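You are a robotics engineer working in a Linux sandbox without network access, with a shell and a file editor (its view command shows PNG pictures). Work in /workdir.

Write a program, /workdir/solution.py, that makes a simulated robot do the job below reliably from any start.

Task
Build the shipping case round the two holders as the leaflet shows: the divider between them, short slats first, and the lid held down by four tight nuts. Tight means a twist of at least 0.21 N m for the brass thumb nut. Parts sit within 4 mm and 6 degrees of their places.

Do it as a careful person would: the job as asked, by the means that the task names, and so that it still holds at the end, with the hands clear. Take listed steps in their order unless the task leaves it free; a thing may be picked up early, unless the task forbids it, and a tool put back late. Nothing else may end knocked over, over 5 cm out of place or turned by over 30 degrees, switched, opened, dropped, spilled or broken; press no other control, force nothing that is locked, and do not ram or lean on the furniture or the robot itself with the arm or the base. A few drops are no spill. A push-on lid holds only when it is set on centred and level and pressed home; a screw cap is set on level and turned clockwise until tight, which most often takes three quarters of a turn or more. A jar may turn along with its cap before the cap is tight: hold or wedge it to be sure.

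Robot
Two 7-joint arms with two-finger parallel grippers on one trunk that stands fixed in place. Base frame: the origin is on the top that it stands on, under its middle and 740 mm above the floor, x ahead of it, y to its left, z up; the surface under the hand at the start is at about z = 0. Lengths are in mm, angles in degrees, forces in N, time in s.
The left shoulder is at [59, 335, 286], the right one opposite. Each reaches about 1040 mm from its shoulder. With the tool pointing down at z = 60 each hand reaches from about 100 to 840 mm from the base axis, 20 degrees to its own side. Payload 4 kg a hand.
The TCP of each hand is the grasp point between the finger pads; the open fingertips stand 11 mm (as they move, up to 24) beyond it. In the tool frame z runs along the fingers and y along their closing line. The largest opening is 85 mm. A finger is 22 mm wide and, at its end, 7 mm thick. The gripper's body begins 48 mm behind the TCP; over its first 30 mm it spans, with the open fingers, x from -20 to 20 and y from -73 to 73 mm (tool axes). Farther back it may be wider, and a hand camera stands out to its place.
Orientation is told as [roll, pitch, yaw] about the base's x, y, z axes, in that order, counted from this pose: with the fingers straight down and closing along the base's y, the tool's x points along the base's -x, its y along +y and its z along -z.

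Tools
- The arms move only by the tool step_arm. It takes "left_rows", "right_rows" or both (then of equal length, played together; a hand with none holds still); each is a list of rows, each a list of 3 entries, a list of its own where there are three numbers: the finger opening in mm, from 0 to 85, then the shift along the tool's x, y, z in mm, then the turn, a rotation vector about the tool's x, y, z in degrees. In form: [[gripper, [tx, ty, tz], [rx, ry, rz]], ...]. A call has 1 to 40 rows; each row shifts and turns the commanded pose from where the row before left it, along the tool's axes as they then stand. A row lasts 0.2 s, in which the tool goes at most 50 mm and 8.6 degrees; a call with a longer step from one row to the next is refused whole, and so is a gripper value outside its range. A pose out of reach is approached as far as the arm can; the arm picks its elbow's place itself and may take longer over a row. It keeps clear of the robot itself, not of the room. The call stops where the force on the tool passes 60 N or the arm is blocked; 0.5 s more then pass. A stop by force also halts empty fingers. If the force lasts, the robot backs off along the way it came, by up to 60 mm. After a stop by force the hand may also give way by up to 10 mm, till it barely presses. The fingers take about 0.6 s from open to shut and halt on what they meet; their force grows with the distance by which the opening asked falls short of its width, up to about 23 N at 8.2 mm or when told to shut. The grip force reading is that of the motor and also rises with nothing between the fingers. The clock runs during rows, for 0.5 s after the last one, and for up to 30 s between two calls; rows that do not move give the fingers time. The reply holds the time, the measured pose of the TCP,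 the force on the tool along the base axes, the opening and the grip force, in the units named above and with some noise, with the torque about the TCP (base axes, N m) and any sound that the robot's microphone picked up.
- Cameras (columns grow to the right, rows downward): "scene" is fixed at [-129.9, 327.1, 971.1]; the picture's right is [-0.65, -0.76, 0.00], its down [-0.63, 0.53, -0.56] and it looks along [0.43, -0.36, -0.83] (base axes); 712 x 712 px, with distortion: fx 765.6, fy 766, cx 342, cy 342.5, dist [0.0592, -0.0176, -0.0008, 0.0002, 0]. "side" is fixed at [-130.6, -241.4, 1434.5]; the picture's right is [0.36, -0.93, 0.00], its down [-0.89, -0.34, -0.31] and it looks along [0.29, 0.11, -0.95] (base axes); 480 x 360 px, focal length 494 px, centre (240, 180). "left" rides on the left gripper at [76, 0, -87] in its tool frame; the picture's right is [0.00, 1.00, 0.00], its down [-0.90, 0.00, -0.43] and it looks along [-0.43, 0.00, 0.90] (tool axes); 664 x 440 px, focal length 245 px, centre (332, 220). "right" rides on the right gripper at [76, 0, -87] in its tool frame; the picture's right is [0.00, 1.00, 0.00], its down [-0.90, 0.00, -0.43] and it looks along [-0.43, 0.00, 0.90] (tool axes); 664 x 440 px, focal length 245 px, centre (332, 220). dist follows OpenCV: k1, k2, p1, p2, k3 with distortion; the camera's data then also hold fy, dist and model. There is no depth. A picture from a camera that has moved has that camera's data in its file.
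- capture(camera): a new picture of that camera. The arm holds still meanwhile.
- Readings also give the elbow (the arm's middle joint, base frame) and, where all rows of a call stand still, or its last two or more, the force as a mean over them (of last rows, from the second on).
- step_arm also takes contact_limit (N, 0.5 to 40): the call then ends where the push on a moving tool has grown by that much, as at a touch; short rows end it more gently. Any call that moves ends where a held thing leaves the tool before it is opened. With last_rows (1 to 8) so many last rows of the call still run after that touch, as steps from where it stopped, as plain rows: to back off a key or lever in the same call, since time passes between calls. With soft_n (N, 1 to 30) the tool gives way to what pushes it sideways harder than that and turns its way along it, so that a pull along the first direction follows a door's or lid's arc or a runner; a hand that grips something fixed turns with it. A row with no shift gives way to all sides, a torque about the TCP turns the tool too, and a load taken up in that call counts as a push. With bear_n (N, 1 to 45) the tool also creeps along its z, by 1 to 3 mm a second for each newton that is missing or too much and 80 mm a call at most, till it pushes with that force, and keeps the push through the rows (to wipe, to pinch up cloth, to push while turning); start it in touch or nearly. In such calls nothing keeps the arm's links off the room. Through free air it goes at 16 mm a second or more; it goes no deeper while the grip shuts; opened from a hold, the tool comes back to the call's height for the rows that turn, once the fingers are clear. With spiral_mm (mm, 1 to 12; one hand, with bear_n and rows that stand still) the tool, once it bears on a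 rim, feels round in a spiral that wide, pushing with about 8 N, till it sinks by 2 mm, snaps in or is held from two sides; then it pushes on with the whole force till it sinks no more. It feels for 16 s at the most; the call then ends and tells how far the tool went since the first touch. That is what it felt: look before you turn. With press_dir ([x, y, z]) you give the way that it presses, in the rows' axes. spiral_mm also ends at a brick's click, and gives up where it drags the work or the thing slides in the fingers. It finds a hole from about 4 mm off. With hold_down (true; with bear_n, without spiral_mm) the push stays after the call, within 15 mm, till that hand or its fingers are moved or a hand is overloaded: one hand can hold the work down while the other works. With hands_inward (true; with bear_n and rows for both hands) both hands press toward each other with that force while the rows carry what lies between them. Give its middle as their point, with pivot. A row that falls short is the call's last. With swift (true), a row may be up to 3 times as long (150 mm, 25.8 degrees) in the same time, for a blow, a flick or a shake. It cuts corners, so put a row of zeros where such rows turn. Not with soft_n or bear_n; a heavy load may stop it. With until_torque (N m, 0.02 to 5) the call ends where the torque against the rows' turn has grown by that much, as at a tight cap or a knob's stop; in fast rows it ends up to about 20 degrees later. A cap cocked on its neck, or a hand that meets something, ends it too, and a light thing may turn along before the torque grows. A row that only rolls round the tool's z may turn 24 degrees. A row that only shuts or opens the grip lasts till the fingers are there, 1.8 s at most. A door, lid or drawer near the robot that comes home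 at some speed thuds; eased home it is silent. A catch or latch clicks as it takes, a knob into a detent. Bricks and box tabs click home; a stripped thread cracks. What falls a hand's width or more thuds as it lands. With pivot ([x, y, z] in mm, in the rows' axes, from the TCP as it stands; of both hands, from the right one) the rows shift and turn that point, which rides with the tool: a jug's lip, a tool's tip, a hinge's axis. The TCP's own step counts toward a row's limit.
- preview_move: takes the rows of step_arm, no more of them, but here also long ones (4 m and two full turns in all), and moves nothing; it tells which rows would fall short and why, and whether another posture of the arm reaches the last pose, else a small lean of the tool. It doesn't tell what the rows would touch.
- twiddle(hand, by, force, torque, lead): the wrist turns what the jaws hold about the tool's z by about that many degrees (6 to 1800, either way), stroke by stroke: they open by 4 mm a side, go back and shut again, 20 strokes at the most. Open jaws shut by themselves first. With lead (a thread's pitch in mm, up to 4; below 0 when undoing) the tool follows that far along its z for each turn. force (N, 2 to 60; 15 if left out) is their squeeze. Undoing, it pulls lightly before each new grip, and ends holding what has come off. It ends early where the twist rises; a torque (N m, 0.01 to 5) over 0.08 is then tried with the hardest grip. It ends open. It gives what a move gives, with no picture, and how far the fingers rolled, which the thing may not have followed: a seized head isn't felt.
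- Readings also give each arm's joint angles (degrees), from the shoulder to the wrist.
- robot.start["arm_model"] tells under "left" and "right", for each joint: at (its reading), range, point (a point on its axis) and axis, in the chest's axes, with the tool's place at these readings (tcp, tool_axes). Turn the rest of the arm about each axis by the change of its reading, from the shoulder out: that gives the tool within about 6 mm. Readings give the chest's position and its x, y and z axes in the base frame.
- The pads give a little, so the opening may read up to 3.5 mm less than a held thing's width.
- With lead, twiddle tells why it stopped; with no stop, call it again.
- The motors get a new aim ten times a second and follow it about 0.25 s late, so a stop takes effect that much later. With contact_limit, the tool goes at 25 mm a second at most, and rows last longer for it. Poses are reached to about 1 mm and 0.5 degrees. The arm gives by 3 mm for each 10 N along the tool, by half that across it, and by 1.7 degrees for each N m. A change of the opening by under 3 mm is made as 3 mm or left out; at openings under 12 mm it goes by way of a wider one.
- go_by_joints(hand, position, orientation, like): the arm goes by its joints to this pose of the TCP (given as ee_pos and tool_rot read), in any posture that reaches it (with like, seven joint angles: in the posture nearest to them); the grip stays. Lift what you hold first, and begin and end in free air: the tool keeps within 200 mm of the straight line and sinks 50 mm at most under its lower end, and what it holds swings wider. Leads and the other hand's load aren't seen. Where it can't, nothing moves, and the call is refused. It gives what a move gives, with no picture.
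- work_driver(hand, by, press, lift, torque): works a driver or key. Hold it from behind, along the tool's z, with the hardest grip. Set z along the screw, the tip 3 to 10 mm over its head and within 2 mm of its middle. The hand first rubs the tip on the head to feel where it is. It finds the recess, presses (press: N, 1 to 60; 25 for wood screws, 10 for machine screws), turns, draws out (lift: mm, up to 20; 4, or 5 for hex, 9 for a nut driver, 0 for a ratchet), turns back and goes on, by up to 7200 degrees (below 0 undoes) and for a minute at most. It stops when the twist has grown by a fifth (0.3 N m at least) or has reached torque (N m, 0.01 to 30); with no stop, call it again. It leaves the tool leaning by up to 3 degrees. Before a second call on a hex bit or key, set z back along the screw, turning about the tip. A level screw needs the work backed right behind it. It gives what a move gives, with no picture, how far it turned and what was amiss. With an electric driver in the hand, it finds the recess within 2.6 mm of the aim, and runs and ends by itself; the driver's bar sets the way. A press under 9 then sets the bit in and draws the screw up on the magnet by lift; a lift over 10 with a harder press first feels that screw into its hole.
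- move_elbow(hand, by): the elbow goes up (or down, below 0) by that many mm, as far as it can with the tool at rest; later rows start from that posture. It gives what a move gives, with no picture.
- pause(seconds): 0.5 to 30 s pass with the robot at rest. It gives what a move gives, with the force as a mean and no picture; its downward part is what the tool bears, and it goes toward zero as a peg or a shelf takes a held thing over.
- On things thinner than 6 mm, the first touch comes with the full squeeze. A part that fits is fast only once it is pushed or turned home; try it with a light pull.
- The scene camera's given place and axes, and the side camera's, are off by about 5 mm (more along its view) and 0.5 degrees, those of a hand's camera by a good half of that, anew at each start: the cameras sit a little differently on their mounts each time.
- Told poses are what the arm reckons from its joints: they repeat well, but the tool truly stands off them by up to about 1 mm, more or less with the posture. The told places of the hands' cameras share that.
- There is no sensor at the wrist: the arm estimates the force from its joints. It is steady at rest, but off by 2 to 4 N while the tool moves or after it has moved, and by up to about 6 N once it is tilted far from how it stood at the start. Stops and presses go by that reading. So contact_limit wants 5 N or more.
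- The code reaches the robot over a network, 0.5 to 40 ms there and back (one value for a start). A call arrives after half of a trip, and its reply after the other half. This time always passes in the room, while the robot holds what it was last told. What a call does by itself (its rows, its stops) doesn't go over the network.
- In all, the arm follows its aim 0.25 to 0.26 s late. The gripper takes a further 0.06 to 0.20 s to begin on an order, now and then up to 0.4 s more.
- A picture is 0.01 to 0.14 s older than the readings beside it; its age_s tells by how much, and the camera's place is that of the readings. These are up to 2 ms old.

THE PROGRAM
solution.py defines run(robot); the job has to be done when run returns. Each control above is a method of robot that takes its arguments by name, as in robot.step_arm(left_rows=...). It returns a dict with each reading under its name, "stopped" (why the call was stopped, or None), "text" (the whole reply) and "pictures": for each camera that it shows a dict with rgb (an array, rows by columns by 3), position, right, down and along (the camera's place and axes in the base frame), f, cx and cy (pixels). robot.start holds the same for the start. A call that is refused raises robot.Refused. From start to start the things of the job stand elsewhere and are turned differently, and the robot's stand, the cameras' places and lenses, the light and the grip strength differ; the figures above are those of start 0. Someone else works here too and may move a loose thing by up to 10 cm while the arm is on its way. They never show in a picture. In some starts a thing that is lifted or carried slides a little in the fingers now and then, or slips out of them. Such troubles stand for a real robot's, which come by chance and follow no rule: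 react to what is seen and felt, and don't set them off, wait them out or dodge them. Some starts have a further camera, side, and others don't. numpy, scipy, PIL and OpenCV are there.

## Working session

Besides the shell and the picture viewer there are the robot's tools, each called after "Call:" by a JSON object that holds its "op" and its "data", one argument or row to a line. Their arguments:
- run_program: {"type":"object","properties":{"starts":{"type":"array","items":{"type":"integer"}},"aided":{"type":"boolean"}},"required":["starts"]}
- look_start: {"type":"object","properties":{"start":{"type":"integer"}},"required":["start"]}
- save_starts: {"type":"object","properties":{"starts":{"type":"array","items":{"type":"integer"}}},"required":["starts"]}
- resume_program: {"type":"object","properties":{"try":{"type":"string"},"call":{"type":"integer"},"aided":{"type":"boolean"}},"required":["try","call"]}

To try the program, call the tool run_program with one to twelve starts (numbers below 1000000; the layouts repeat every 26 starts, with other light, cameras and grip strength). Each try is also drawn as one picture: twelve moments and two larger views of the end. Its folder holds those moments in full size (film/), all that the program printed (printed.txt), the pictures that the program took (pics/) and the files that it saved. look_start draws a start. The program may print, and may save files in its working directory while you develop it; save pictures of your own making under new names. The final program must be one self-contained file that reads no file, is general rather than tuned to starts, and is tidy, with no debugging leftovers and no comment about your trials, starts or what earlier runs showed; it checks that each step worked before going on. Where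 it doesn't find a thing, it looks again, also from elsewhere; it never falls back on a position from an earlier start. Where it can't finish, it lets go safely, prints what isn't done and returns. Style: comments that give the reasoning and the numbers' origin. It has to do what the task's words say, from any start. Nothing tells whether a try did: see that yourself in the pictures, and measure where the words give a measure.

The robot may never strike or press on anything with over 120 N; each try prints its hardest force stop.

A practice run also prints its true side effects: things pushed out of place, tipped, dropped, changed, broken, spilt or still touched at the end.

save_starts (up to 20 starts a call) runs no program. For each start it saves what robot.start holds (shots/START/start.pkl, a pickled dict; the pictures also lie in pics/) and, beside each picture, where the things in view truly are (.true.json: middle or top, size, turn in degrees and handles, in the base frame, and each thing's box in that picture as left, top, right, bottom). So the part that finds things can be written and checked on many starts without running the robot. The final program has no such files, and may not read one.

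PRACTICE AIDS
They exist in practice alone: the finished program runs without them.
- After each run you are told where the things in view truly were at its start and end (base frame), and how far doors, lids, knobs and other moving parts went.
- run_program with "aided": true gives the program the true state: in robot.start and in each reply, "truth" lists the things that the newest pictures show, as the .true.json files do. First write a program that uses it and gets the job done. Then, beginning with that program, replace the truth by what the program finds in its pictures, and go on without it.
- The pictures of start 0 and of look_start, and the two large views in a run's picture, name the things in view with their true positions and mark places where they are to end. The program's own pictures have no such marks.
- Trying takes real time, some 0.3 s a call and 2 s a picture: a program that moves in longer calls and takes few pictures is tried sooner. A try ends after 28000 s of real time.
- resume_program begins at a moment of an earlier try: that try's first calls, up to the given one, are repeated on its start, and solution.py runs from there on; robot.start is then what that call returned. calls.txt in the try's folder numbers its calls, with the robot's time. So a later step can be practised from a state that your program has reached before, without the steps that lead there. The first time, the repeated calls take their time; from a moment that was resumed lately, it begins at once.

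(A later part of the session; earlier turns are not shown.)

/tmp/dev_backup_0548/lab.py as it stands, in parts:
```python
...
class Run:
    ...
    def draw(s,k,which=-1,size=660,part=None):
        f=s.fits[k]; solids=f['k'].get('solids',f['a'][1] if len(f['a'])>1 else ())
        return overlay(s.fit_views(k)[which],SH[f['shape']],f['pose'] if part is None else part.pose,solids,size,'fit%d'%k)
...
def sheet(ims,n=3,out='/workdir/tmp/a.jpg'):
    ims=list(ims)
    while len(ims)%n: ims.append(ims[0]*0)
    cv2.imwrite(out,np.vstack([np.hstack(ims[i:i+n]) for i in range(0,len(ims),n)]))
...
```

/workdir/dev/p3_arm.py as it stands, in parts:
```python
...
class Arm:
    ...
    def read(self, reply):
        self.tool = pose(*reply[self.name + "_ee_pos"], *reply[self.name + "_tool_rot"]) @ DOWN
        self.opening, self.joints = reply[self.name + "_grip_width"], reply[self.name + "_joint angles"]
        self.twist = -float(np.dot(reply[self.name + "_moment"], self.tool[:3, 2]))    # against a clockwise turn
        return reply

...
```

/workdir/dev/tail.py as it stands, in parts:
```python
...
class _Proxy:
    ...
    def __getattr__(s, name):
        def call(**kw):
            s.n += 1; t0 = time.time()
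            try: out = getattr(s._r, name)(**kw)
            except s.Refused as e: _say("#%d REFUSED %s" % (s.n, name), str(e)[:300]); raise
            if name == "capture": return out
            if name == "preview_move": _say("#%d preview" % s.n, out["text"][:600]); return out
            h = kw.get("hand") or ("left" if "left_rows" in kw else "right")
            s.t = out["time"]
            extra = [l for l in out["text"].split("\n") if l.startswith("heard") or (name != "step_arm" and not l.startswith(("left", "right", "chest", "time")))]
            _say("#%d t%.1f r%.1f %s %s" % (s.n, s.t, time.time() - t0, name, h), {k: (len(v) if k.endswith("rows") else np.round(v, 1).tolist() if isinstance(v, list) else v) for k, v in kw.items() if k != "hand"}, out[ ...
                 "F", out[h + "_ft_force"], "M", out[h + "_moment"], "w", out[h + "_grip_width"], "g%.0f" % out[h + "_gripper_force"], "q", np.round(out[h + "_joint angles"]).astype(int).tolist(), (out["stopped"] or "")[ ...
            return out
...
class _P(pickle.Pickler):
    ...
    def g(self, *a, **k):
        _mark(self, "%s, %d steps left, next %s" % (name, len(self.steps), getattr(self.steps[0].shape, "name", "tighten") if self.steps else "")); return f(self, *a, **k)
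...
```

View /workdir/runs/019_start9/film.png

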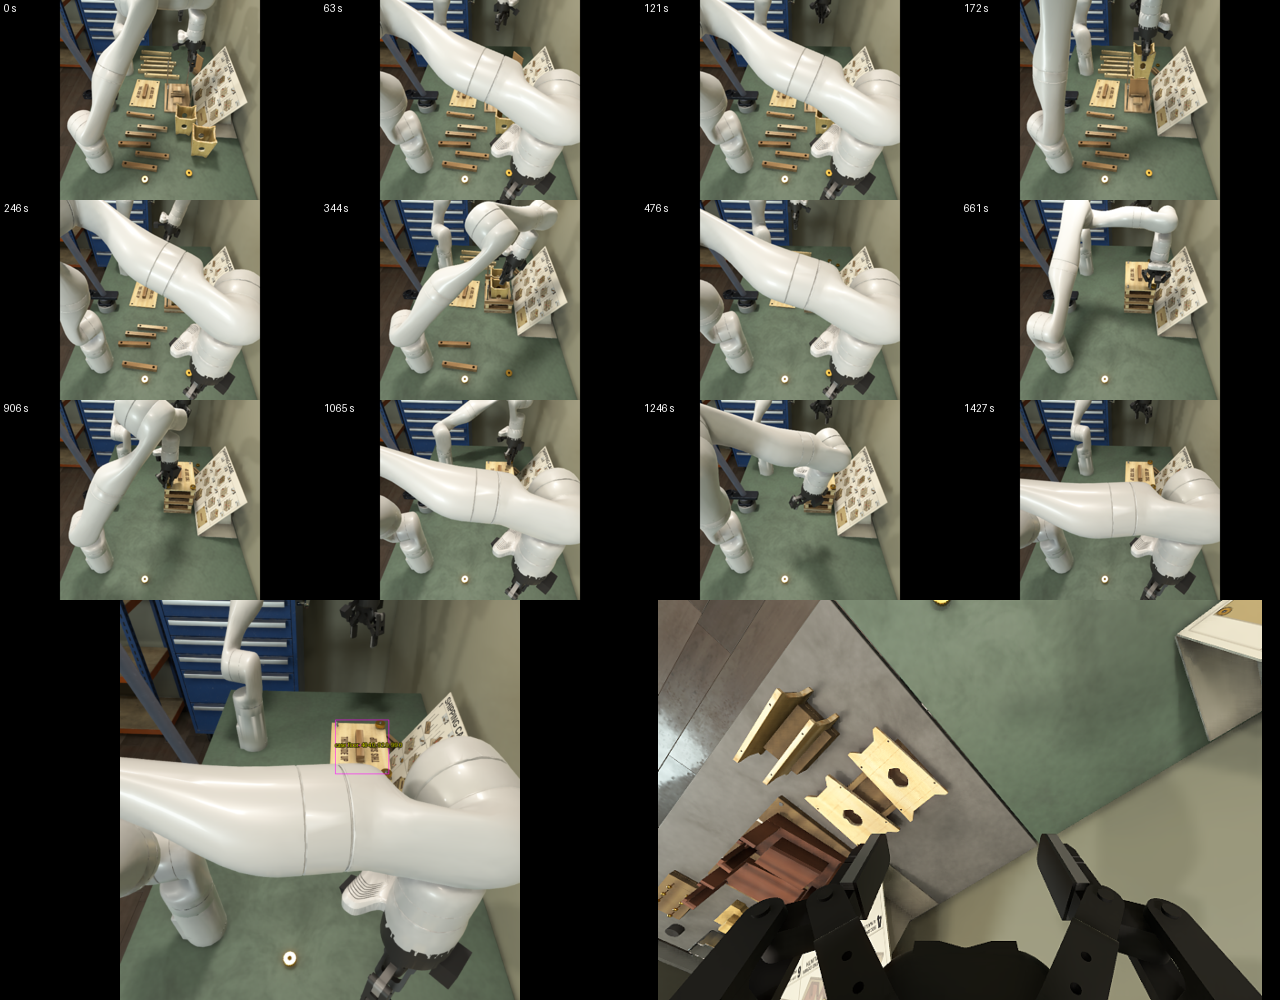

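```bash
cd /workdir && python3 - <<'E'
exec(open('dev/lab.py').read().split("if __name__")[0])
sheet([Run('19_6').draw(214,size=700),Run('19_8').draw(222,size=700)],2)
E
grep "== call" runs/019_start6/log.txt | tail -22 | cut -c1-70 | awk '{printf "%s %s %s | ", $3,$5,$6}'; echo; awk '/insert, 8 steps left, next nut/{c++} c>=1' runs/019_start6/log.txt | grep -v "fit[0-9]* case" | sed -E "s/step_arm //; s/'(left|right)_rows': //; s/'contact_limit': /cl/; s/; the commanded pose.*//; s/ q \[[^]]*\]//; s/stopped in row/STOP/; s/\(right hand.*//; s/'until_torque': /ut/" | cut -c1-150 | head -84
```

```text
366 726s: put_in, | 374 748s: insert, | 388 770s: put_in, | 396 781s: insert, | 411 814s: survey, | 424 844s: survey, | 437 872s: put_in, | 446 902s: insert, | 461 932s: tighten, | 575 1715s: put_in, | 583 1734s: insert, | 597 1761s: tighten, | 701 2409s: put_in, | 710 2435s: insert, | 724 2463s: tighten, | 797 3020s: put_in, | 805 3048s: insert, | 819 3081s: tighten, | 883 3625s: tighten, | 902 3693s: tighten, | 919 3758s: tighten, | 943 3863s: end | 
== call 446 real 902s: insert, 8 steps left, next nut
   fit247 nut hand [447] (0.1 -0.2 26.5 | 179.9 0.0 100.0) moved [-0.2, -0.2, 0.1, 0.0, 0.0, -0.0] s0.90
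   fit248 nut hand [447] (0.2 -0.3 26.4 | 179.9 -0.5 100.0) moved [-0.3, -0.2, 0.2, -0.0, 0.5, 0.0] s0.90
#448 t659.8 r5.7 right {18} [315.4, -12.4, 256.8] [0.3, 0.0, -79.9] F [-1.6, 2.0, 0.3] M [-0.26, -0.21, 0.06] w 27.6 g40  
#450 t661.4 r2.8 right {5} [467.7, -12.0, 257.6] [-0.2, 0.0, -79.8] F [-2.4, 0.5, -0.3] M [-0.04, -0.4, 0.12] w 27.6 g40  
#452 t662.8 r2.5 right {4} [466.6, -112.8, 242.7] [0.0, 0.2, -79.8] F [-1.1, 2.6, -0.4] M [-0.27, -0.16, 0.09] w 27.6 g40  
   fit251 nut hand [453] (0.0 -0.3 26.7 | 179.9 0.0 100.0) moved [-0.1, -0.1, -0.2, 0.1, -0.0, -0.0] s0.92
   fit252 nut hand [453] (-0.5 -0.4 27.4 | 179.9 -0.6 100.0) moved [-0.1, -0.6, -0.9, 0.1, 0.6, -0.0] s0.96
#454 t664.0 r1.9 right {3, cl8} [467.9, -112.7, 233.9] [-0.1, 0.1, -80.4] F [-2.0, 1.7, 1.3] M [-0.17, -0.29, 0.03] w 27.6 g40  
#455 t664.8 r1.0 right {1, cl8} [466.4, -114.1, 230.2] [-0.1, 0.1, -79.9] F [-0.6, 2.0, 0.4] M [-0.19, 0.05, 0.06] w 27.6 g40  
   misfit 1.39 [204.4]
#456 t665.5 r0.9 right {1, cl8} [467.6, -112.3, 227.6] [-0.1, 0.1, -79.9] F [-0.8, 0.1, -0.8] M [0.11, -0.11, 0.04] w 27.6 g40  
   misfit 0.78 [201.8]
#457 t667.0 r7.7 right {4, cl8} [466.9, -112.6, 216.3] [0.0, 0.0, -79.9] F [-2.1, 0.2, 1.5] M [0.02, -0.31, 0.03] w 27.6 g39 STOP 4 
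   fit254 nut hand [458] (-0.1 -0.3 26.9 | 179.9 0.0 100.0) moved [0.1, -0.1, -0.2, 0.0, 0.0, -0.0] s0.90
   fit255 nut hand [458] (-0.2 -0.6 27.2 | 179.9 -1.1 100.0) moved [-0.2, -0.3, -0.4, 0.0, 1.1, -0.0] s0.90
   misfit 0.27 [190.3]
#459 t668.0 r3.3 right {1} [466.9, -112.6, 216.3] [0.0, 0.0, -79.9] F [-1.7, 0.0, 1.2] M [0.03, -0.25, 0.04] w 34.4 g0  
#460 t668.9 r1.0 right {1} [466.7, -113.0, 246.4] [0.1, 0.1, -79.9] F [-2.3, 0.2, -1.6] M [0.07, -0.38, 0.03] w 34.4 g0  
   fit256 nut  [461] (466.5 -112.6 189.0 | -0.0 0.0 -0.0) moved [-0.2, 0.3, -0.1, 0.0, 0.0, 0.0] s0.90
== call 461 real 932s: tighten, 7 steps left, next tighten
#462 t671.2 r2.5 right {8} [466.7, -112.7, 248.0] [0.3, -0.2, -134.6] F [-2.8, 0.5, 0.6] M [-0.02, -0.39, 0.04] w 34.4 g0  
#464 t674.7 r3.9 right {8} [467.1, -112.6, 248.4] [-0.2, -0.1, 46.1] F [-1.6, 1.2, 0.0] M [-0.16, -0.28, 0.09] w 34.4 g0  
   fit257 nut  [463, 465] (466.7 -113.1 188.7 | -0.1 0.0 -0.0) moved [-0.0, -0.1, 7.6, 0.0, 0.0, -0.0] s0.86
   fit258 nut  [463, 465] (466.7 -113.1 188.7 | -0.1 0.0 -0.0) moved [-0.0, -0.1, 3.6, 0.0, 0.0, -0.0] s0.86
   fit259 nut  [463, 465] (466.7 -113.1 188.7 | -0.1 0.0 -0.0) moved [-0.0, -0.1, -0.4, 0.0, 0.0, -0.0] s0.86
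#466 t677.1 r1.5 right {9, cl8} [466.1, -113.2, 208.3] [-0.2, 0.3, 45.6] F [-1.2, -0.4, 1.2] M [-0.04, -0.16, 0.18] w 34.4 g0  
#467 t678.1 r3.9 right {1} [466.5, -113.6, 208.5] [-0.2, 0.2, 45.5] F [-2.6, 0.7, 3.0] M [-0.2, -0.36, 0.07] w 26.0 g40  
#468 t683.0 r39.3 right {14, ut0.25} [466.4, -113.8, 207.0] [-0.1, 0.1, 75.8] F [-2.8, -1.5, -1.3] M [0.06, -0.33, 0.06] w 25.7 g40  
#469 t683.9 r2.5 right {1} [466.4, -113.7, 207.1] [-0.1, 0.1, 75.9] F [-1.9, 0.2, -1.3] M [-0.04, -0.36, 0.04] w 34.7 g0  
#470 t689.0 r3.5 right {14} [466.7, -113.6, 206.7] [-0.1, 0.2, 45.9] F [-3.0, -0.3, -0.8] M [0.06, -0.52, 0.12] w 34.7 g0  
#471 t689.8 r0.8 right {1, cl8} [466.4, -112.3, 209.0] [-0.2, 0.2, 45.8] F [-2.7, 1.1, -0.3] M [-0.16, -0.49, 0.12] w 34.7 g0  
#472 t690.9 r3.9 right {1} [466.9, -112.9, 209.2] [0.1, -0.1, 45.7] F [-2.0, 0.6, -0.9] M [-0.19, -0.47, 0.17] w 27.6 g40  
#473 t695.8 r34.4 right {14, ut0.25} [466.8, -113.2, 207.9] [-0.2, 0.1, 75.3] F [-4.5, -3.7, -1.4] M [-0.06, -0.53, 0.13] w 25.7 g40  
#474 t697.6 r6.1 right {1} [466.8, -112.9, 208.0] [-0.3, 0.0, 75.4] F [-1.4, 1.4, -0.7] M [-0.15, -0.18, 0.06] w 34.7 g0  
#475 t702.5 r3.9 right {14} [466.0, -112.7, 207.0] [-0.1, 0.0, 46.1] F [-1.6, -0.3, 1.2] M [0.09, -0.32, 0.11] w 34.7 g0  
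#476 t703.3 r0.8 right {1, cl8} [467.4, -113.6, 209.0] [-0.1, 0.0, 45.6] F [-2.3, 0.1, -2.8] M [-0.03, -0.42, 0.16] w 34.7 g0  
#477 t704.4 r4.8 right {1} [466.8, -112.9, 209.3] [0.0, 0.0, 45.7] F [-2.7, 0.6, -1.4] M [0.07, -0.38, 0.14] w 27.6 g40  
#478 t709.3 r36.5 right {14, ut0.25} [466.9, -113.1, 208.1] [0.0, -0.1, 75.7] F [-1.8, 0.8, 2.1] M [-0.13, -0.03, 0.11] w 26.0 g40  
#479 t710.2 r2.4 right {1} [466.9, -112.9, 207.2] [-0.1, -0.2, 75.7] F [-0.7, 1.1, 0.6] M [-0.05, -0.06, 0.08] w 34.7 g0  
#480 t715.1 r3.9 right {14} [467.1, -113.1, 207.6] [0.0, 0.0, 46.0] F [-3.3, 1.5, 0.6] M [-0.12, -0.56, 0.15] w 34.7 g0  
#481 t715.9 r0.8 right {1, cl8} [467.1, -113.1, 208.7] [-0.1, 0.1, 45.7] F [-3.6, 0.7, -0.5] M [0.0, -0.62, 0.08] w 34.7 g0  
#482 t716.8 r4.4 right {1} [466.8, -112.9, 208.8] [-0.1, 0.1, 45.8] F [-5.1, 1.8, -0.6] M [-0.02, -0.67, 0.08] w 27.6 g40  
#483 t721.6 r35.7 right {14, ut0.25} [466.9, -113.1, 206.9] [-0.1, -0.4, 75.4] F [-3.4, 0.1, 0.6] M [-0.07, -0.39, 0.08] w 25.7 g40  
#484 t722.6 r2.9 right {1} [466.9, -113.0, 206.9] [-0.1, -0.2, 75.7] F [-4.0, 0.3, 0.8] M [-0.01, -0.45, 0.06] w 34.7 g0  
#485 t727.5 r4.9 right {14} [466.5, -113.5, 207.1] [0.1, 0.0, 45.9] F [-2.3, 0.7, 1.0] M [-0.09, -0.31, 0.19] w 34.7 g0  
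#486 t728.2 r1.1 right {1, cl8} [466.9, -112.4, 208.8] [0.0, 0.1, 45.7] F [-1.6, 0.6, -0.2] M [-0.09, -0.27, -0.01] w 34.7 g0  
#487 t729.4 r5.1 right {1} [467.0, -112.9, 209.2] [0.0, 0.0, 45.7] F [-1.4, 2.0, 0.0] M [-0.12, -0.17, 0.0] w 27.6 g40  
#488 t730.1 r5.7 right {1} [466.9, -112.9, 209.2] [0.0, 0.0, 39.8] F [-3.7, 1.9, -0.5] M [-0.2, -0.54, 0.01] w 27.6 g40  
#489 t730.8 r5.3 right {1} [466.9, -112.9, 209.2] [0.0, 0.0, 33.7] F [-2.0, 1.4, -0.1] M [-0.1, -0.32, -0.07] w 27.6 g40  
#490 t731.5 r6.3 right {1} [466.9, -112.9, 209.2] [0.0, 0.0, 27.5] F [-3.0, 0.3, -1.2] M [0.03, -0.47, 0.05] w 27.6 g40  
#491 t732.3 r5.6 right {1} [466.9, -112.8, 209.2] [-0.1, 0.0, 21.6] F [-2.3, 0.3, -0.9] M [0.0, -0.32, 0.11] w 27.6 g40  
#492 t733.0 r6.0 right {1} [466.9, -112.8, 209.2] [-0.1, 0.0, 15.8] F [-2.0, 1.1, 1.4] M [0.01, -0.33, 0.12] w 27.6 g40  
#493 t733.7 r5.0 right {1} [466.9, -112.8, 209.1] [-0.1, 0.0, 9.7] F [0.1, 1.8, -0.2] M [-0.2, -0.15, 0.01] w 27.6 g40  
#494 t734.5 r4.8 right {1} [466.9, -112.8, 209.1] [-0.1, 0.0, 3.8] F [-3.2, 0.3, 0.5] M [0.19, -0.43, 0.03] w 27.6 g40  
#495 t735.2 r5.5 right {1} [466.9, -112.8, 209.1] [-0.1, 0.0, -2.3] F [-3.2, 0.8, -0.2] M [-0.25, -0.39, 0.08] w 27.6 g40  
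#496 t735.9 r5.2 right {1} [466.9, -112.8, 209.1] [-0.1, 0.1, -8.3] F [-2.9, 1.7, -0.1] M [-0.07, -0.43, 0.04] w 27.6 g39  
#497 t736.6 r5.5 right {1} [466.9, -112.8, 209.0] [-0.1, 0.1, -14.2] F [-2.2, 0.6, 0.9] M [-0.16, -0.36, -0.02] w 27.6 g40  
#498 t737.4 r4.9 right {1} [466.9, -112.7, 209.0] [-0.2, 0.1, -20.2] F [-3.1, -0.4, 0.3] M [0.01, -0.43, 0.13] w 27.6 g40  
#499 t738.1 r4.9 right {1} [466.9, -112.7, 209.0] [-0.1, 0.1, -26.2] F [-1.7, -0.4, -1.4] M [-0.02, -0.2, 0.05] w 27.6 g40  
#500 t738.8 r4.4 right {1} [467.0, -112.7, 209.0] [-0.2, 0.1, -32.2] F [-1.5, 0.9, 0.5] M [-0.15, -0.3, 0.0] w 27.6 g39  
#501 t739.6 r4.5 right {1} [467.0, -112.7, 209.0] [-0.1, 0.1, -38.1] F [-2.2, 0.1, -1.2] M [-0.15, -0.4, -0.02] w 27.6 g40  
#502 t745.1 r49.5 right {11, ut0.25} [467.0, -113.0, 207.5] [-0.1, -0.2, 75.7] F [-1.7, 0.2, 0.0] M [-0.03, -0.3, 0.04] w 25.7 g40  
#503 t746.0 r3.7 right {1} [467.1, -112.9, 207.5] [-0.2, -0.1, 75.7] F [-2.0, 1.7, -0.4] M [-0.24, -0.38, 0.02] w 34.7 g0  
#504 t751.1 r4.3 right {14} [466.6, -112.7, 207.5] [0.0, 0.0, 46.2] F [-2.0, 1.5, 1.5] M [-0.15, -0.38, -0.05] w 34.7 g0  
#505 t751.8 r0.8 right {1, cl8} [467.0, -113.7, 208.7] [-0.1, 0.0, 45.3] F [-3.6, 2.6, -0.5] M [-0.35, -0.56, 0.05] w 34.7 g0  
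#506 t752.7 r5.3 right {1} [466.8, -113.2, 208.7] [-0.1, 0.0, 45.3] F [-3.9, 3.9, 0.2] M [-0.47, -0.56, 0.07] w 27.6 g40  
#507 t753.5 r7.8 right {1} [466.8, -113.2, 208.7] [-0.1, 0.0, 39.5] F [-2.4, 2.6, -0.3] M [-0.24, -0.29, -0.03] w 27.6 g40  
#508 t754.2 r7.4 right {1} [466.7, -112.9, 208.9] [0.0, 0.0, 33.3] F [-1.4, 1.8, 0.9] M [-0.15, -0.14, 0.07] w 27.6 g40  
#509 t754.9 r7.3 right {1} [466.8, -112.9, 208.8] [-0.1, 0.1, 27.6] F [-5.2, 0.7, -0.2] M [-0.11, -0.37, 0.08] w 27.6 g39  
#510 t755.6 r7.6 right {1} [466.8, -112.8, 208.8] [0.0, 0.2, 21.3] F [-4.4, -0.3, 0.4] M [-0.07, -0.2, 0.13] w 27.6 g40  
#511 t756.4 r7.8 right {1} [466.8, -112.8, 208.8] [-0.1, 0.2, 15.4] F [-2.7, 1.6, 1.5] M [-0.17, -0.32, 0.07] w 27.6 g39  
#512 t757.1 r7.3 right {1} [466.8, -112.7, 208.8] [-0.1, 0.2, 9.2] F [-2.9, 0.5, -1.7] M [-0.05, -0.45, 0.11] w 27.6 g40  
#513 t757.8 r7.4 right {1} [466.7, -112.7, 208.7] [-0.1, 0.2, 3.5] F [-3.1, 1.7, -0.1] M [-0.23, -0.4, 0.07] w 27.6 g40  
#514 t758.6 r6.7 right {1} [466.8, -112.7, 208.7] [0.0, 0.3, -2.8] F [-3.8, -0.6, -1.0] M [0.12, -0.13, 0.12] w 27.6 g40  
#515 t759.3 r6.6 right {1} [466.7, -112.7, 208.6] [0.1, 0.0, -8.7] F [-2.8, 2.2, 0.5] M [0.2, -0.35, 0.07] w 27.6 g40  
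#516 t760.0 r7.2 right {1} [466.7, -112.7, 208.6] [0.1, 0.1, -14.8] F [-3.1, 3.8, 0.2] M [-0.08, -0.32, 0.07] w 27.6 g40  
#517 t760.7 r7.6 right {1} [466.7, -112.6, 208.6] [0.1, 0.2, -20.4] F [-4.8, 3.5, -0.1] M [-0.2, -0.55, 0.21] w 27.6 g40  
#518 t761.5 r7.5 right {1} [466.8, -112.6, 208.6] [0.1, 0.2, -26.7] F [-3.3, 2.9, -1.1] M [-0.09, -0.46, 0.12] w 27.6 g39  
#519 t762.2 r7.1 right {1} [466.8, -112.6, 208.5] [0.0, 0.2, -32.6] F [-2.5, 2.9, -1.8] M [0.12, -0.31, 0.12] w 27.6 g40  
#520 t762.9 r6.0 right {1} [466.9, -112.6, 208.5] [0.0, 0.2, -38.9] F [-2.1, 4.8, 0.3] M [-0.22, -0.32, 0.08] w 27.6 g40  
#521 t766.7 r35.7 right {11, ut0.25} [467.0, -112.8, 207.1] [-0.1, -0.2, 76.1] F [-3.2, -1.0, 0.8] M [0.17, -0.55, 0.08] w 26.0 g40  
#522 t767.6 r3.3 right {1} [467.3, -113.6, 208.0] [-0.1, -0.2, 76.1] F [-3.6, 0.8, -0.6] M [-0.13, -0.52, 0.1] w 34.7 g0  
#523 t772.6 r4.5 right {14} [467.4, -113.0, 207.0] [0.2, -0.2, 46.0] F [-1.9, 1.2, 1.1] M [-0.1, -0.31, 0.07] w 34.7 g0  
```

View /workdir/tmp/a.jpg

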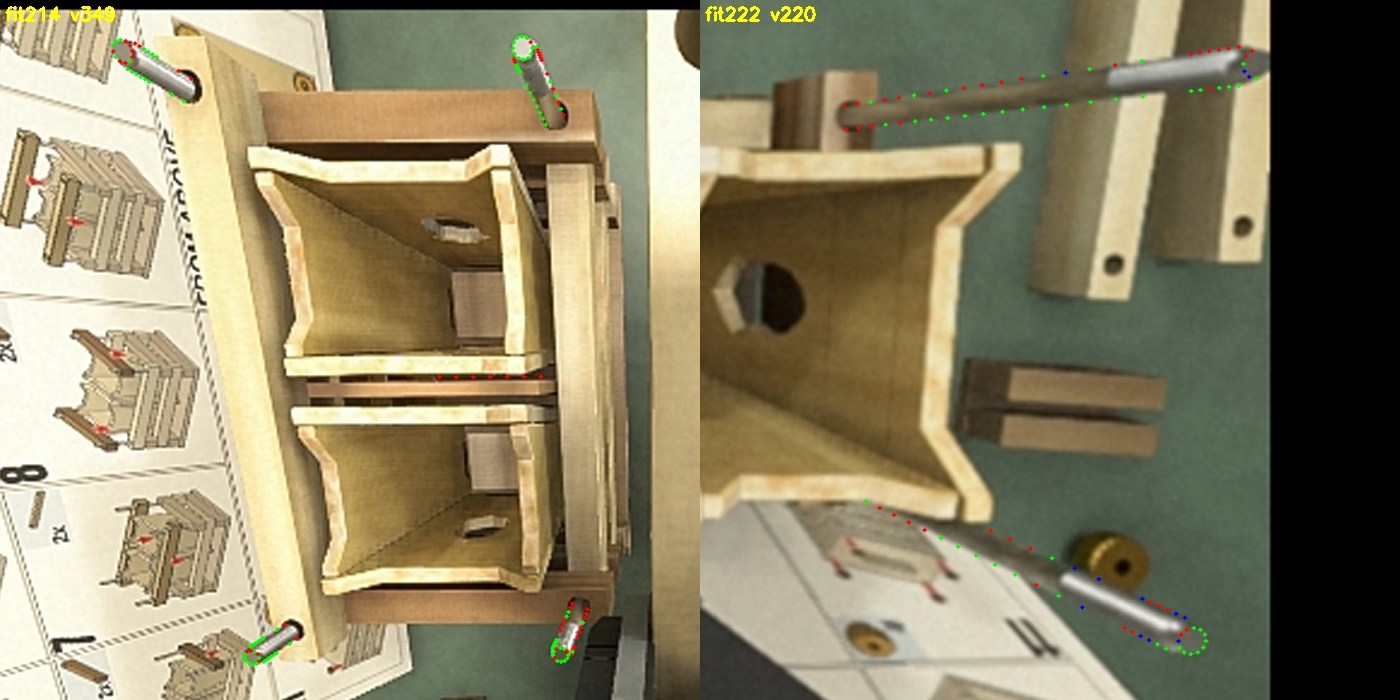

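```bash
cd /workdir && for s in 6 3; do grep -E "fit[0-9]+ (case|nut) +\[|== call.*(tighten,|insert)" runs/019_start$s/log.txt | awk '/insert, 9 steps/{c=1} c' | awk '/==/{printf "\n%s %s: ", $3,$6; p=""} /fit/{match($0,/\([^)]*\)/); x=substr($0,RSTART+1,RLENGTH-2); split(x,a," "); y=$2" "a[1]" "a[2]" "($2=="nut"?a[3]:a[7]); if(y!=p && $2=="nut" || ($2=="case" && p=="")) printf "%s; ", y; p=y}'; echo; done;  awk '/^#(54[0-9]|55[0-9]|56[0-9]|57[0-9]) /' runs/019_start6/log.txt | sed -E "s/step_arm right //; s/'(left|right)_rows': //; s/'contact_limit': /cl/; s/; the commanded pose.*//; s/ q \[[^]]*\]//; s/stopped in row/STOP/; s/\(right hand.*//; s/'until_torque': /ut/; s/ t[0-9.]+ r[0-9.]+//" | tail -22
```

```text
396 insert,: case 404.6 -9.4 0.1; nut 366.4 -498.1 0.0; nut 366.2 -498.2 0.8; nut 366.2 -498.0 1.0; nut 366.4 -498.2 0.7; 
446 insert,: case 404.9 -10.1 -0.0; nut 466.5 -112.6 189.0; 
461 tighten,: nut 466.7 -113.1 188.7; nut 466.1 -110.3 181.2; nut 466.1 -110.4 181.3; nut 466.2 -110.3 181.3; nut 358.2 -428.5 0.0; nut 358.4 -428.2 -0.2; nut 358.4 -428.3 -0.4; nut 358.4 -428.2 -0.0; 
583 insert,: case 404.9 -7.0 -0.5; nut 342.4 -109.3 188.9; 
597 tighten,: nut 342.4 -109.4 188.7; nut 341.7 -108.9 180.8; nut 542.7 357.0 0.1; nut 542.9 356.6 0.2; nut 542.8 356.7 0.1; nut 542.9 356.6 0.2; 
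710 insert,: case 404.3 -6.0 -0.7; nut 467.3 96.1 190.2; 
724 tighten,: nut 467.7 96.0 190.2; nut 468.6 96.7 182.1; nut 468.6 96.7 182.2; nut 464.6 94.9 188.9; nut 564.7 269.4 0.1; nut 565.0 269.0 -0.1; nut 564.9 269.1 0.1; nut 565.0 269.0 0.1; 
805 insert,: case 404.3 -5.3 -0.7; nut 343.9 98.6 189.9; 
819 tighten,: nut 344.0 98.6 189.9; nut 343.9 98.6 189.9; nut 343.8 101.2 181.9; nut 342.2 97.8 188.3; 
883 tighten,: nut 465.1 -106.8 180.7; nut 464.3 -107.9 183.0; nut 464.6 -106.4 181.2; nut 464.6 -106.3 181.2; nut 464.7 -106.3 181.2; 
902 tighten,: nut 341.0 -105.0 180.3; nut 341.0 -105.0 180.4; nut 338.6 -109.4 188.1; nut 340.7 -105.1 181.0; nut 340.8 -105.2 180.9; nut 340.8 -105.5 181.1; 
919 tighten,: nut 467.7 99.5 182.1; nut 468.4 97.4 186.4; nut 467.9 99.4 181.6; nut 467.9 99.4 181.7; nut 465.8 98.0 186.2; 

375 insert,: case 399.8 -24.9 1.7; nut 560.0 -318.6 -0.1; nut 560.2 -318.3 0.1; nut 560.1 -318.4 0.1; nut 560.2 -318.3 0.2; 
424 insert,: case 399.8 -25.4 1.7; nut 465.0 -126.0 189.8; 
438 tighten,: nut 467.6 -124.4 184.8; nut 465.3 -126.0 189.0; nut 465.2 -126.0 189.0; nut 464.6 -126.3 181.4; nut 464.7 -126.4 181.4; nut 361.8 -448.6 -0.1; nut 362.2 -448.7 -0.0; nut 361.8 -448.8 -0.6; nut 362.0 -448.5 -0.2; 
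576 insert,: case 399.8 -25.4 1.6; nut 341.0 -129.6 189.7; 
590 tighten,: nut 340.6 -129.6 188.9; nut 339.1 -129.5 181.1; nut 339.0 -129.6 181.2; nut 343.9 -129.8 188.8; nut 564.6 281.8 -0.1; nut 564.7 281.9 0.1; nut 564.6 281.8 0.2; nut 564.7 282.1 0.0; 
682 insert,: case 398.5 -24.8 1.3; nut 458.4 79.1 188.6; 
696 tighten,: nut 457.5 81.8 185.0; nut 458.5 78.9 189.6; nut 458.4 78.9 189.6; nut 459.7 78.9 181.4; nut 459.7 78.9 181.3; nut 459.7 78.9 181.4; nut 584.6 343.9 -0.2; nut 584.8 343.7 0.4; nut 584.7 343.8 0.2; nut 584.7 342.9 0.0; 
839 insert,: case 399.0 -24.1 0.9; nut 335.8 77.2 189.0; 
853 tighten,: nut 335.5 79.4 185.1; nut 335.8 77.1 189.1; nut 335.9 77.6 181.5; nut 335.9 77.6 181.6; 
988 tighten,: nut 463.0 -126.6 181.0; nut 463.0 -126.6 181.1; nut 462.5 -126.7 181.0; nut 462.6 -126.7 181.1; nut 462.5 -126.7 181.1; 
1004 tighten,: nut 338.6 -128.5 180.6; nut 338.7 -128.5 180.6; nut 338.8 -128.3 180.7; nut 338.8 -128.3 180.8; 
1018 tighten,: nut 460.1 79.0 181.6; nut 459.9 79.5 181.2; 
#554 {1} [466.3, -114.1, 207.7] [-0.1, 0.3, -13.7] F [-3.2, 1.4, 0.0] M [-0.23, -0.53, 0.39] w 26.0 g40  
#555 {1} [466.2, -114.1, 207.7] [-0.1, 0.3, -19.9] F [-2.4, -0.5, 1.4] M [0.07, -0.44, 0.47] w 26.0 g40  
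#556 {1} [466.1, -114.1, 207.7] [-0.1, -0.1, -25.7] F [-2.0, -0.4, 1.9] M [-0.3, -0.26, 0.47] w 26.0 g40  
#557 {1} [466.1, -114.1, 207.7] [-0.2, 0.0, -31.6] F [-1.7, -1.3, 0.8] M [0.14, -0.42, 0.51] w 26.0 g40  
#558 {1} [466.1, -114.1, 207.6] [-0.3, -0.1, -37.6] F [-2.9, -4.0, 1.4] M [0.13, -0.3, 0.55] w 26.0 g39  
#559 {11, ut0.25} [466.1, -111.6, 206.4] [-0.1, 0.1, 74.9] F [-5.7, 1.4, 0.9] M [-0.24, -0.49, 0.0] w 27.3 g40  
#560 {1} [466.4, -113.6, 207.5] [-0.1, 0.1, 74.8] F [-3.2, 1.8, 0.0] M [-0.26, -0.52, 0.09] w 34.7 g0  
#561 {14} [466.6, -113.3, 207.4] [-0.2, 0.3, 46.1] F [-2.4, 0.5, 0.4] M [-0.04, -0.46, 0.05] w 34.7 g0  
#562 {1, cl8} [466.6, -113.3, 208.4] [0.2, 0.0, 45.5] F [-1.9, 1.3, -1.5] M [-0.23, -0.32, 0.09] w 34.7 g0  
#563 {1} [465.2, -112.0, 208.7] [0.4, 0.0, 45.8] F [-3.7, 3.5, -2.1] M [-0.15, -0.16, 0.14] w 27.9 g40  
#564 {1} [465.0, -111.9, 208.7] [0.4, -0.1, 40.0] F [-3.4, 1.7, -0.4] M [0.43, 0.05, 0.16] w 27.9 g40  
#565 {1} [465.3, -111.5, 208.7] [0.4, 0.1, 34.0] F [-5.3, 4.3, -1.4] M [-0.09, -0.19, 0.2] w 27.6 g39  
#566 {1} [465.0, -111.3, 208.3] [0.2, -0.1, 27.6] F [-5.4, 4.4, -0.6] M [0.06, -0.3, 0.03] w 26.7 g39  
#567 {1} [465.4, -111.2, 208.4] [0.5, -0.1, 21.7] F [-7.0, 3.2, -0.4] M [0.18, -0.64, 0.06] w 26.0 g40  
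#568 {1} [465.4, -111.1, 208.4] [0.5, 0.1, 16.7] F [-4.7, 3.5, -1.2] M [0.24, -0.36, 0.63] w 26.4 g39  
#569 {1} [465.9, -110.9, 208.2] [0.5, 0.1, 10.7] F [-4.1, 4.6, -0.4] M [-0.05, -0.35, 0.55] w 26.7 g40  
#570 {1} [465.6, -110.9, 208.2] [0.4, 0.2, 4.4] F [-3.5, 4.8, 0.1] M [-0.14, -0.32, 0.43] w 27.6 g39  
#571 {1} [465.7, -110.9, 208.2] [0.4, 0.2, 4.4] F [-2.2, 1.7, 0.1] M [-0.31, -0.36, 0.02] w 35.6 g0  
#572 {1} [466.4, -112.7, 247.3] [0.0, 0.0, 3.5] F [-2.9, 0.3, 0.1] M [-0.05, -0.5, 0.08] w 35.6 g0  
#574 {8} [466.5, -113.8, 248.3] [-0.3, 0.1, -176.5] F [-1.3, 1.5, 1.3] M [-0.17, -0.35, 0.12] w 35.6 g0  
#576 {22} [358.9, -427.7, 241.1] [0.0, -0.3, -39.9] F [-1.6, 1.3, 0.7] M [-0.2, -0.28, 0.02] w 46.5 g0  
#578 {5} [356.7, -428.4, 67.9] [-0.3, 0.2, -39.9] F [-1.7, 0.7, 0.3] M [-0.08, -0.16, 0.01] w 46.5 g0  
```

```bash
cd /workdir && grep -h -o "heard[^']*" runs/019_start*/log.txt | sort | uniq -c; python3 - <<'E'
import re,numpy as np
for s in (3,6,8,9):
    L=open(f'runs/019_start{s}/log.txt').read().split('\n'); on=False; idle={'left':[],'right':[]}; seqs=[]; cur=[]; stops=0; g=[]
    for l in L:
        if l.startswith('== call'): on='tighten,' in l
        m=re.match(r'#\d+ t\S+ r\S+ step_arm (\w+) (\{.*?\}).* M \[(.*?)\] w (\S+) g(\S+)',l)
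        if on and m:
            mz=float(m[3].split(',')[2]); w=float(m[4])
            if w>32:
                idle[m[1]].append(mz)
                if len(cur)>2: seqs.append(cur)
                cur=[]
            else: cur.append((mz,w,'until' in m[2],'stopped' in l)); g.append(float(m[5]))
    print(s,'grip',np.median(g),{k:(round(np.mean(v),2),round(np.std(v),2)) for k,v in idle.items()})
    for q in seqs:
        if not q[-1][2]: print('   ',' '.join('%.2f/%.0f'%(a,10*(b-25)) for a,b,_,_ in q[-7:]))
E
grep -c "until_torque.*stopped" runs/019_start*/log.txt
```

```text
     24 heard: thud
3 grip 21.0 {'left': (np.float64(0.03), np.float64(0.09)), 'right': (np.float64(-0.21), np.float64(0.09))}
    -0.35/14 -0.09/11 0.07/14 0.02/21 0.14/27
    0.00/11 0.18/11 0.28/11 0.10/11 0.22/11 0.00/17 0.00/27
    0.25/11 0.26/11 0.25/11 0.36/11 0.21/11 0.19/14 0.06/21
    -0.04/21 -0.19/14 0.01/7 0.11/11 0.28/11 0.45/14 0.23/21
    -0.28/21 -0.12/14 0.25/11 0.05/17 -0.16/27
    0.07/14 0.26/14 0.08/21 0.00/27
    -0.13/17 0.11/11 0.36/11 0.44/11 0.60/11 0.40/17 0.26/27
6 grip 40.0 {'left': (np.float64(0.03), np.float64(0.08)), 'right': (np.float64(0.07), np.float64(0.05))}
    0.16/29 0.20/26 0.03/17 0.06/10 0.63/14 0.55/17 0.43/26
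    0.39/10 0.51/10 0.51/10 0.54/10 0.71/14 0.76/14 0.53/23
    0.48/10 0.60/14 0.61/14 0.62/14 0.65/14 0.61/17 0.46/23
    0.08/10 0.60/10 0.63/14 0.60/17 0.53/26
    0.27/29 0.08/26 0.03/23 -0.11/14 0.64/10 0.53/17 0.43/26
    0.10/23 0.07/14 0.48/10 0.57/10 0.71/10 0.73/14 0.50/23
    0.36/10 0.49/10 0.46/10 0.58/10 0.70/14 0.55/17 0.48/26
8 grip 38.0 {'left': (np.float64(0.09), np.float64(0.09)), 'right': (np.float64(-0.02), np.float64(0.09))}
    -0.15/18 -0.02/10 0.59/15 0.60/23
    0.14/31 -0.02/26 0.06/18 0.05/10 0.45/10 0.64/15 0.43/23
    0.13/26 0.22/23 0.02/15 0.49/10 0.79/18 0.55/26
    0.53/10 0.54/10 0.58/10 0.55/10 0.78/15 0.67/15 0.58/23
    -0.01/18 0.12/10 0.65/15 0.31/23
    0.37/31 0.16/31 0.09/26 0.12/18 0.18/10 0.68/15 0.49/23
    0.06/26 0.14/23 0.15/10 0.34/10 0.60/18 0.45/26
9 grip 40.0 {'left': (np.float64(-0.12), np.float64(0.05)), 'right': (np.float64(-0.05), np.float64(0.08))}
    -0.07/22 -0.14/14 0.60/10 0.63/19 0.46/25
    0.24/31 0.25/25 -0.07/19 0.18/10 0.80/14 0.68/22 0.39/25
    -0.20/14 0.41/10 0.48/10 0.49/22 0.38/25
runs/019_start3/log.txt:8
runs/019_start6/log.txt:5
runs/019_start8/log.txt:9
runs/019_start9/log.txt:9
```

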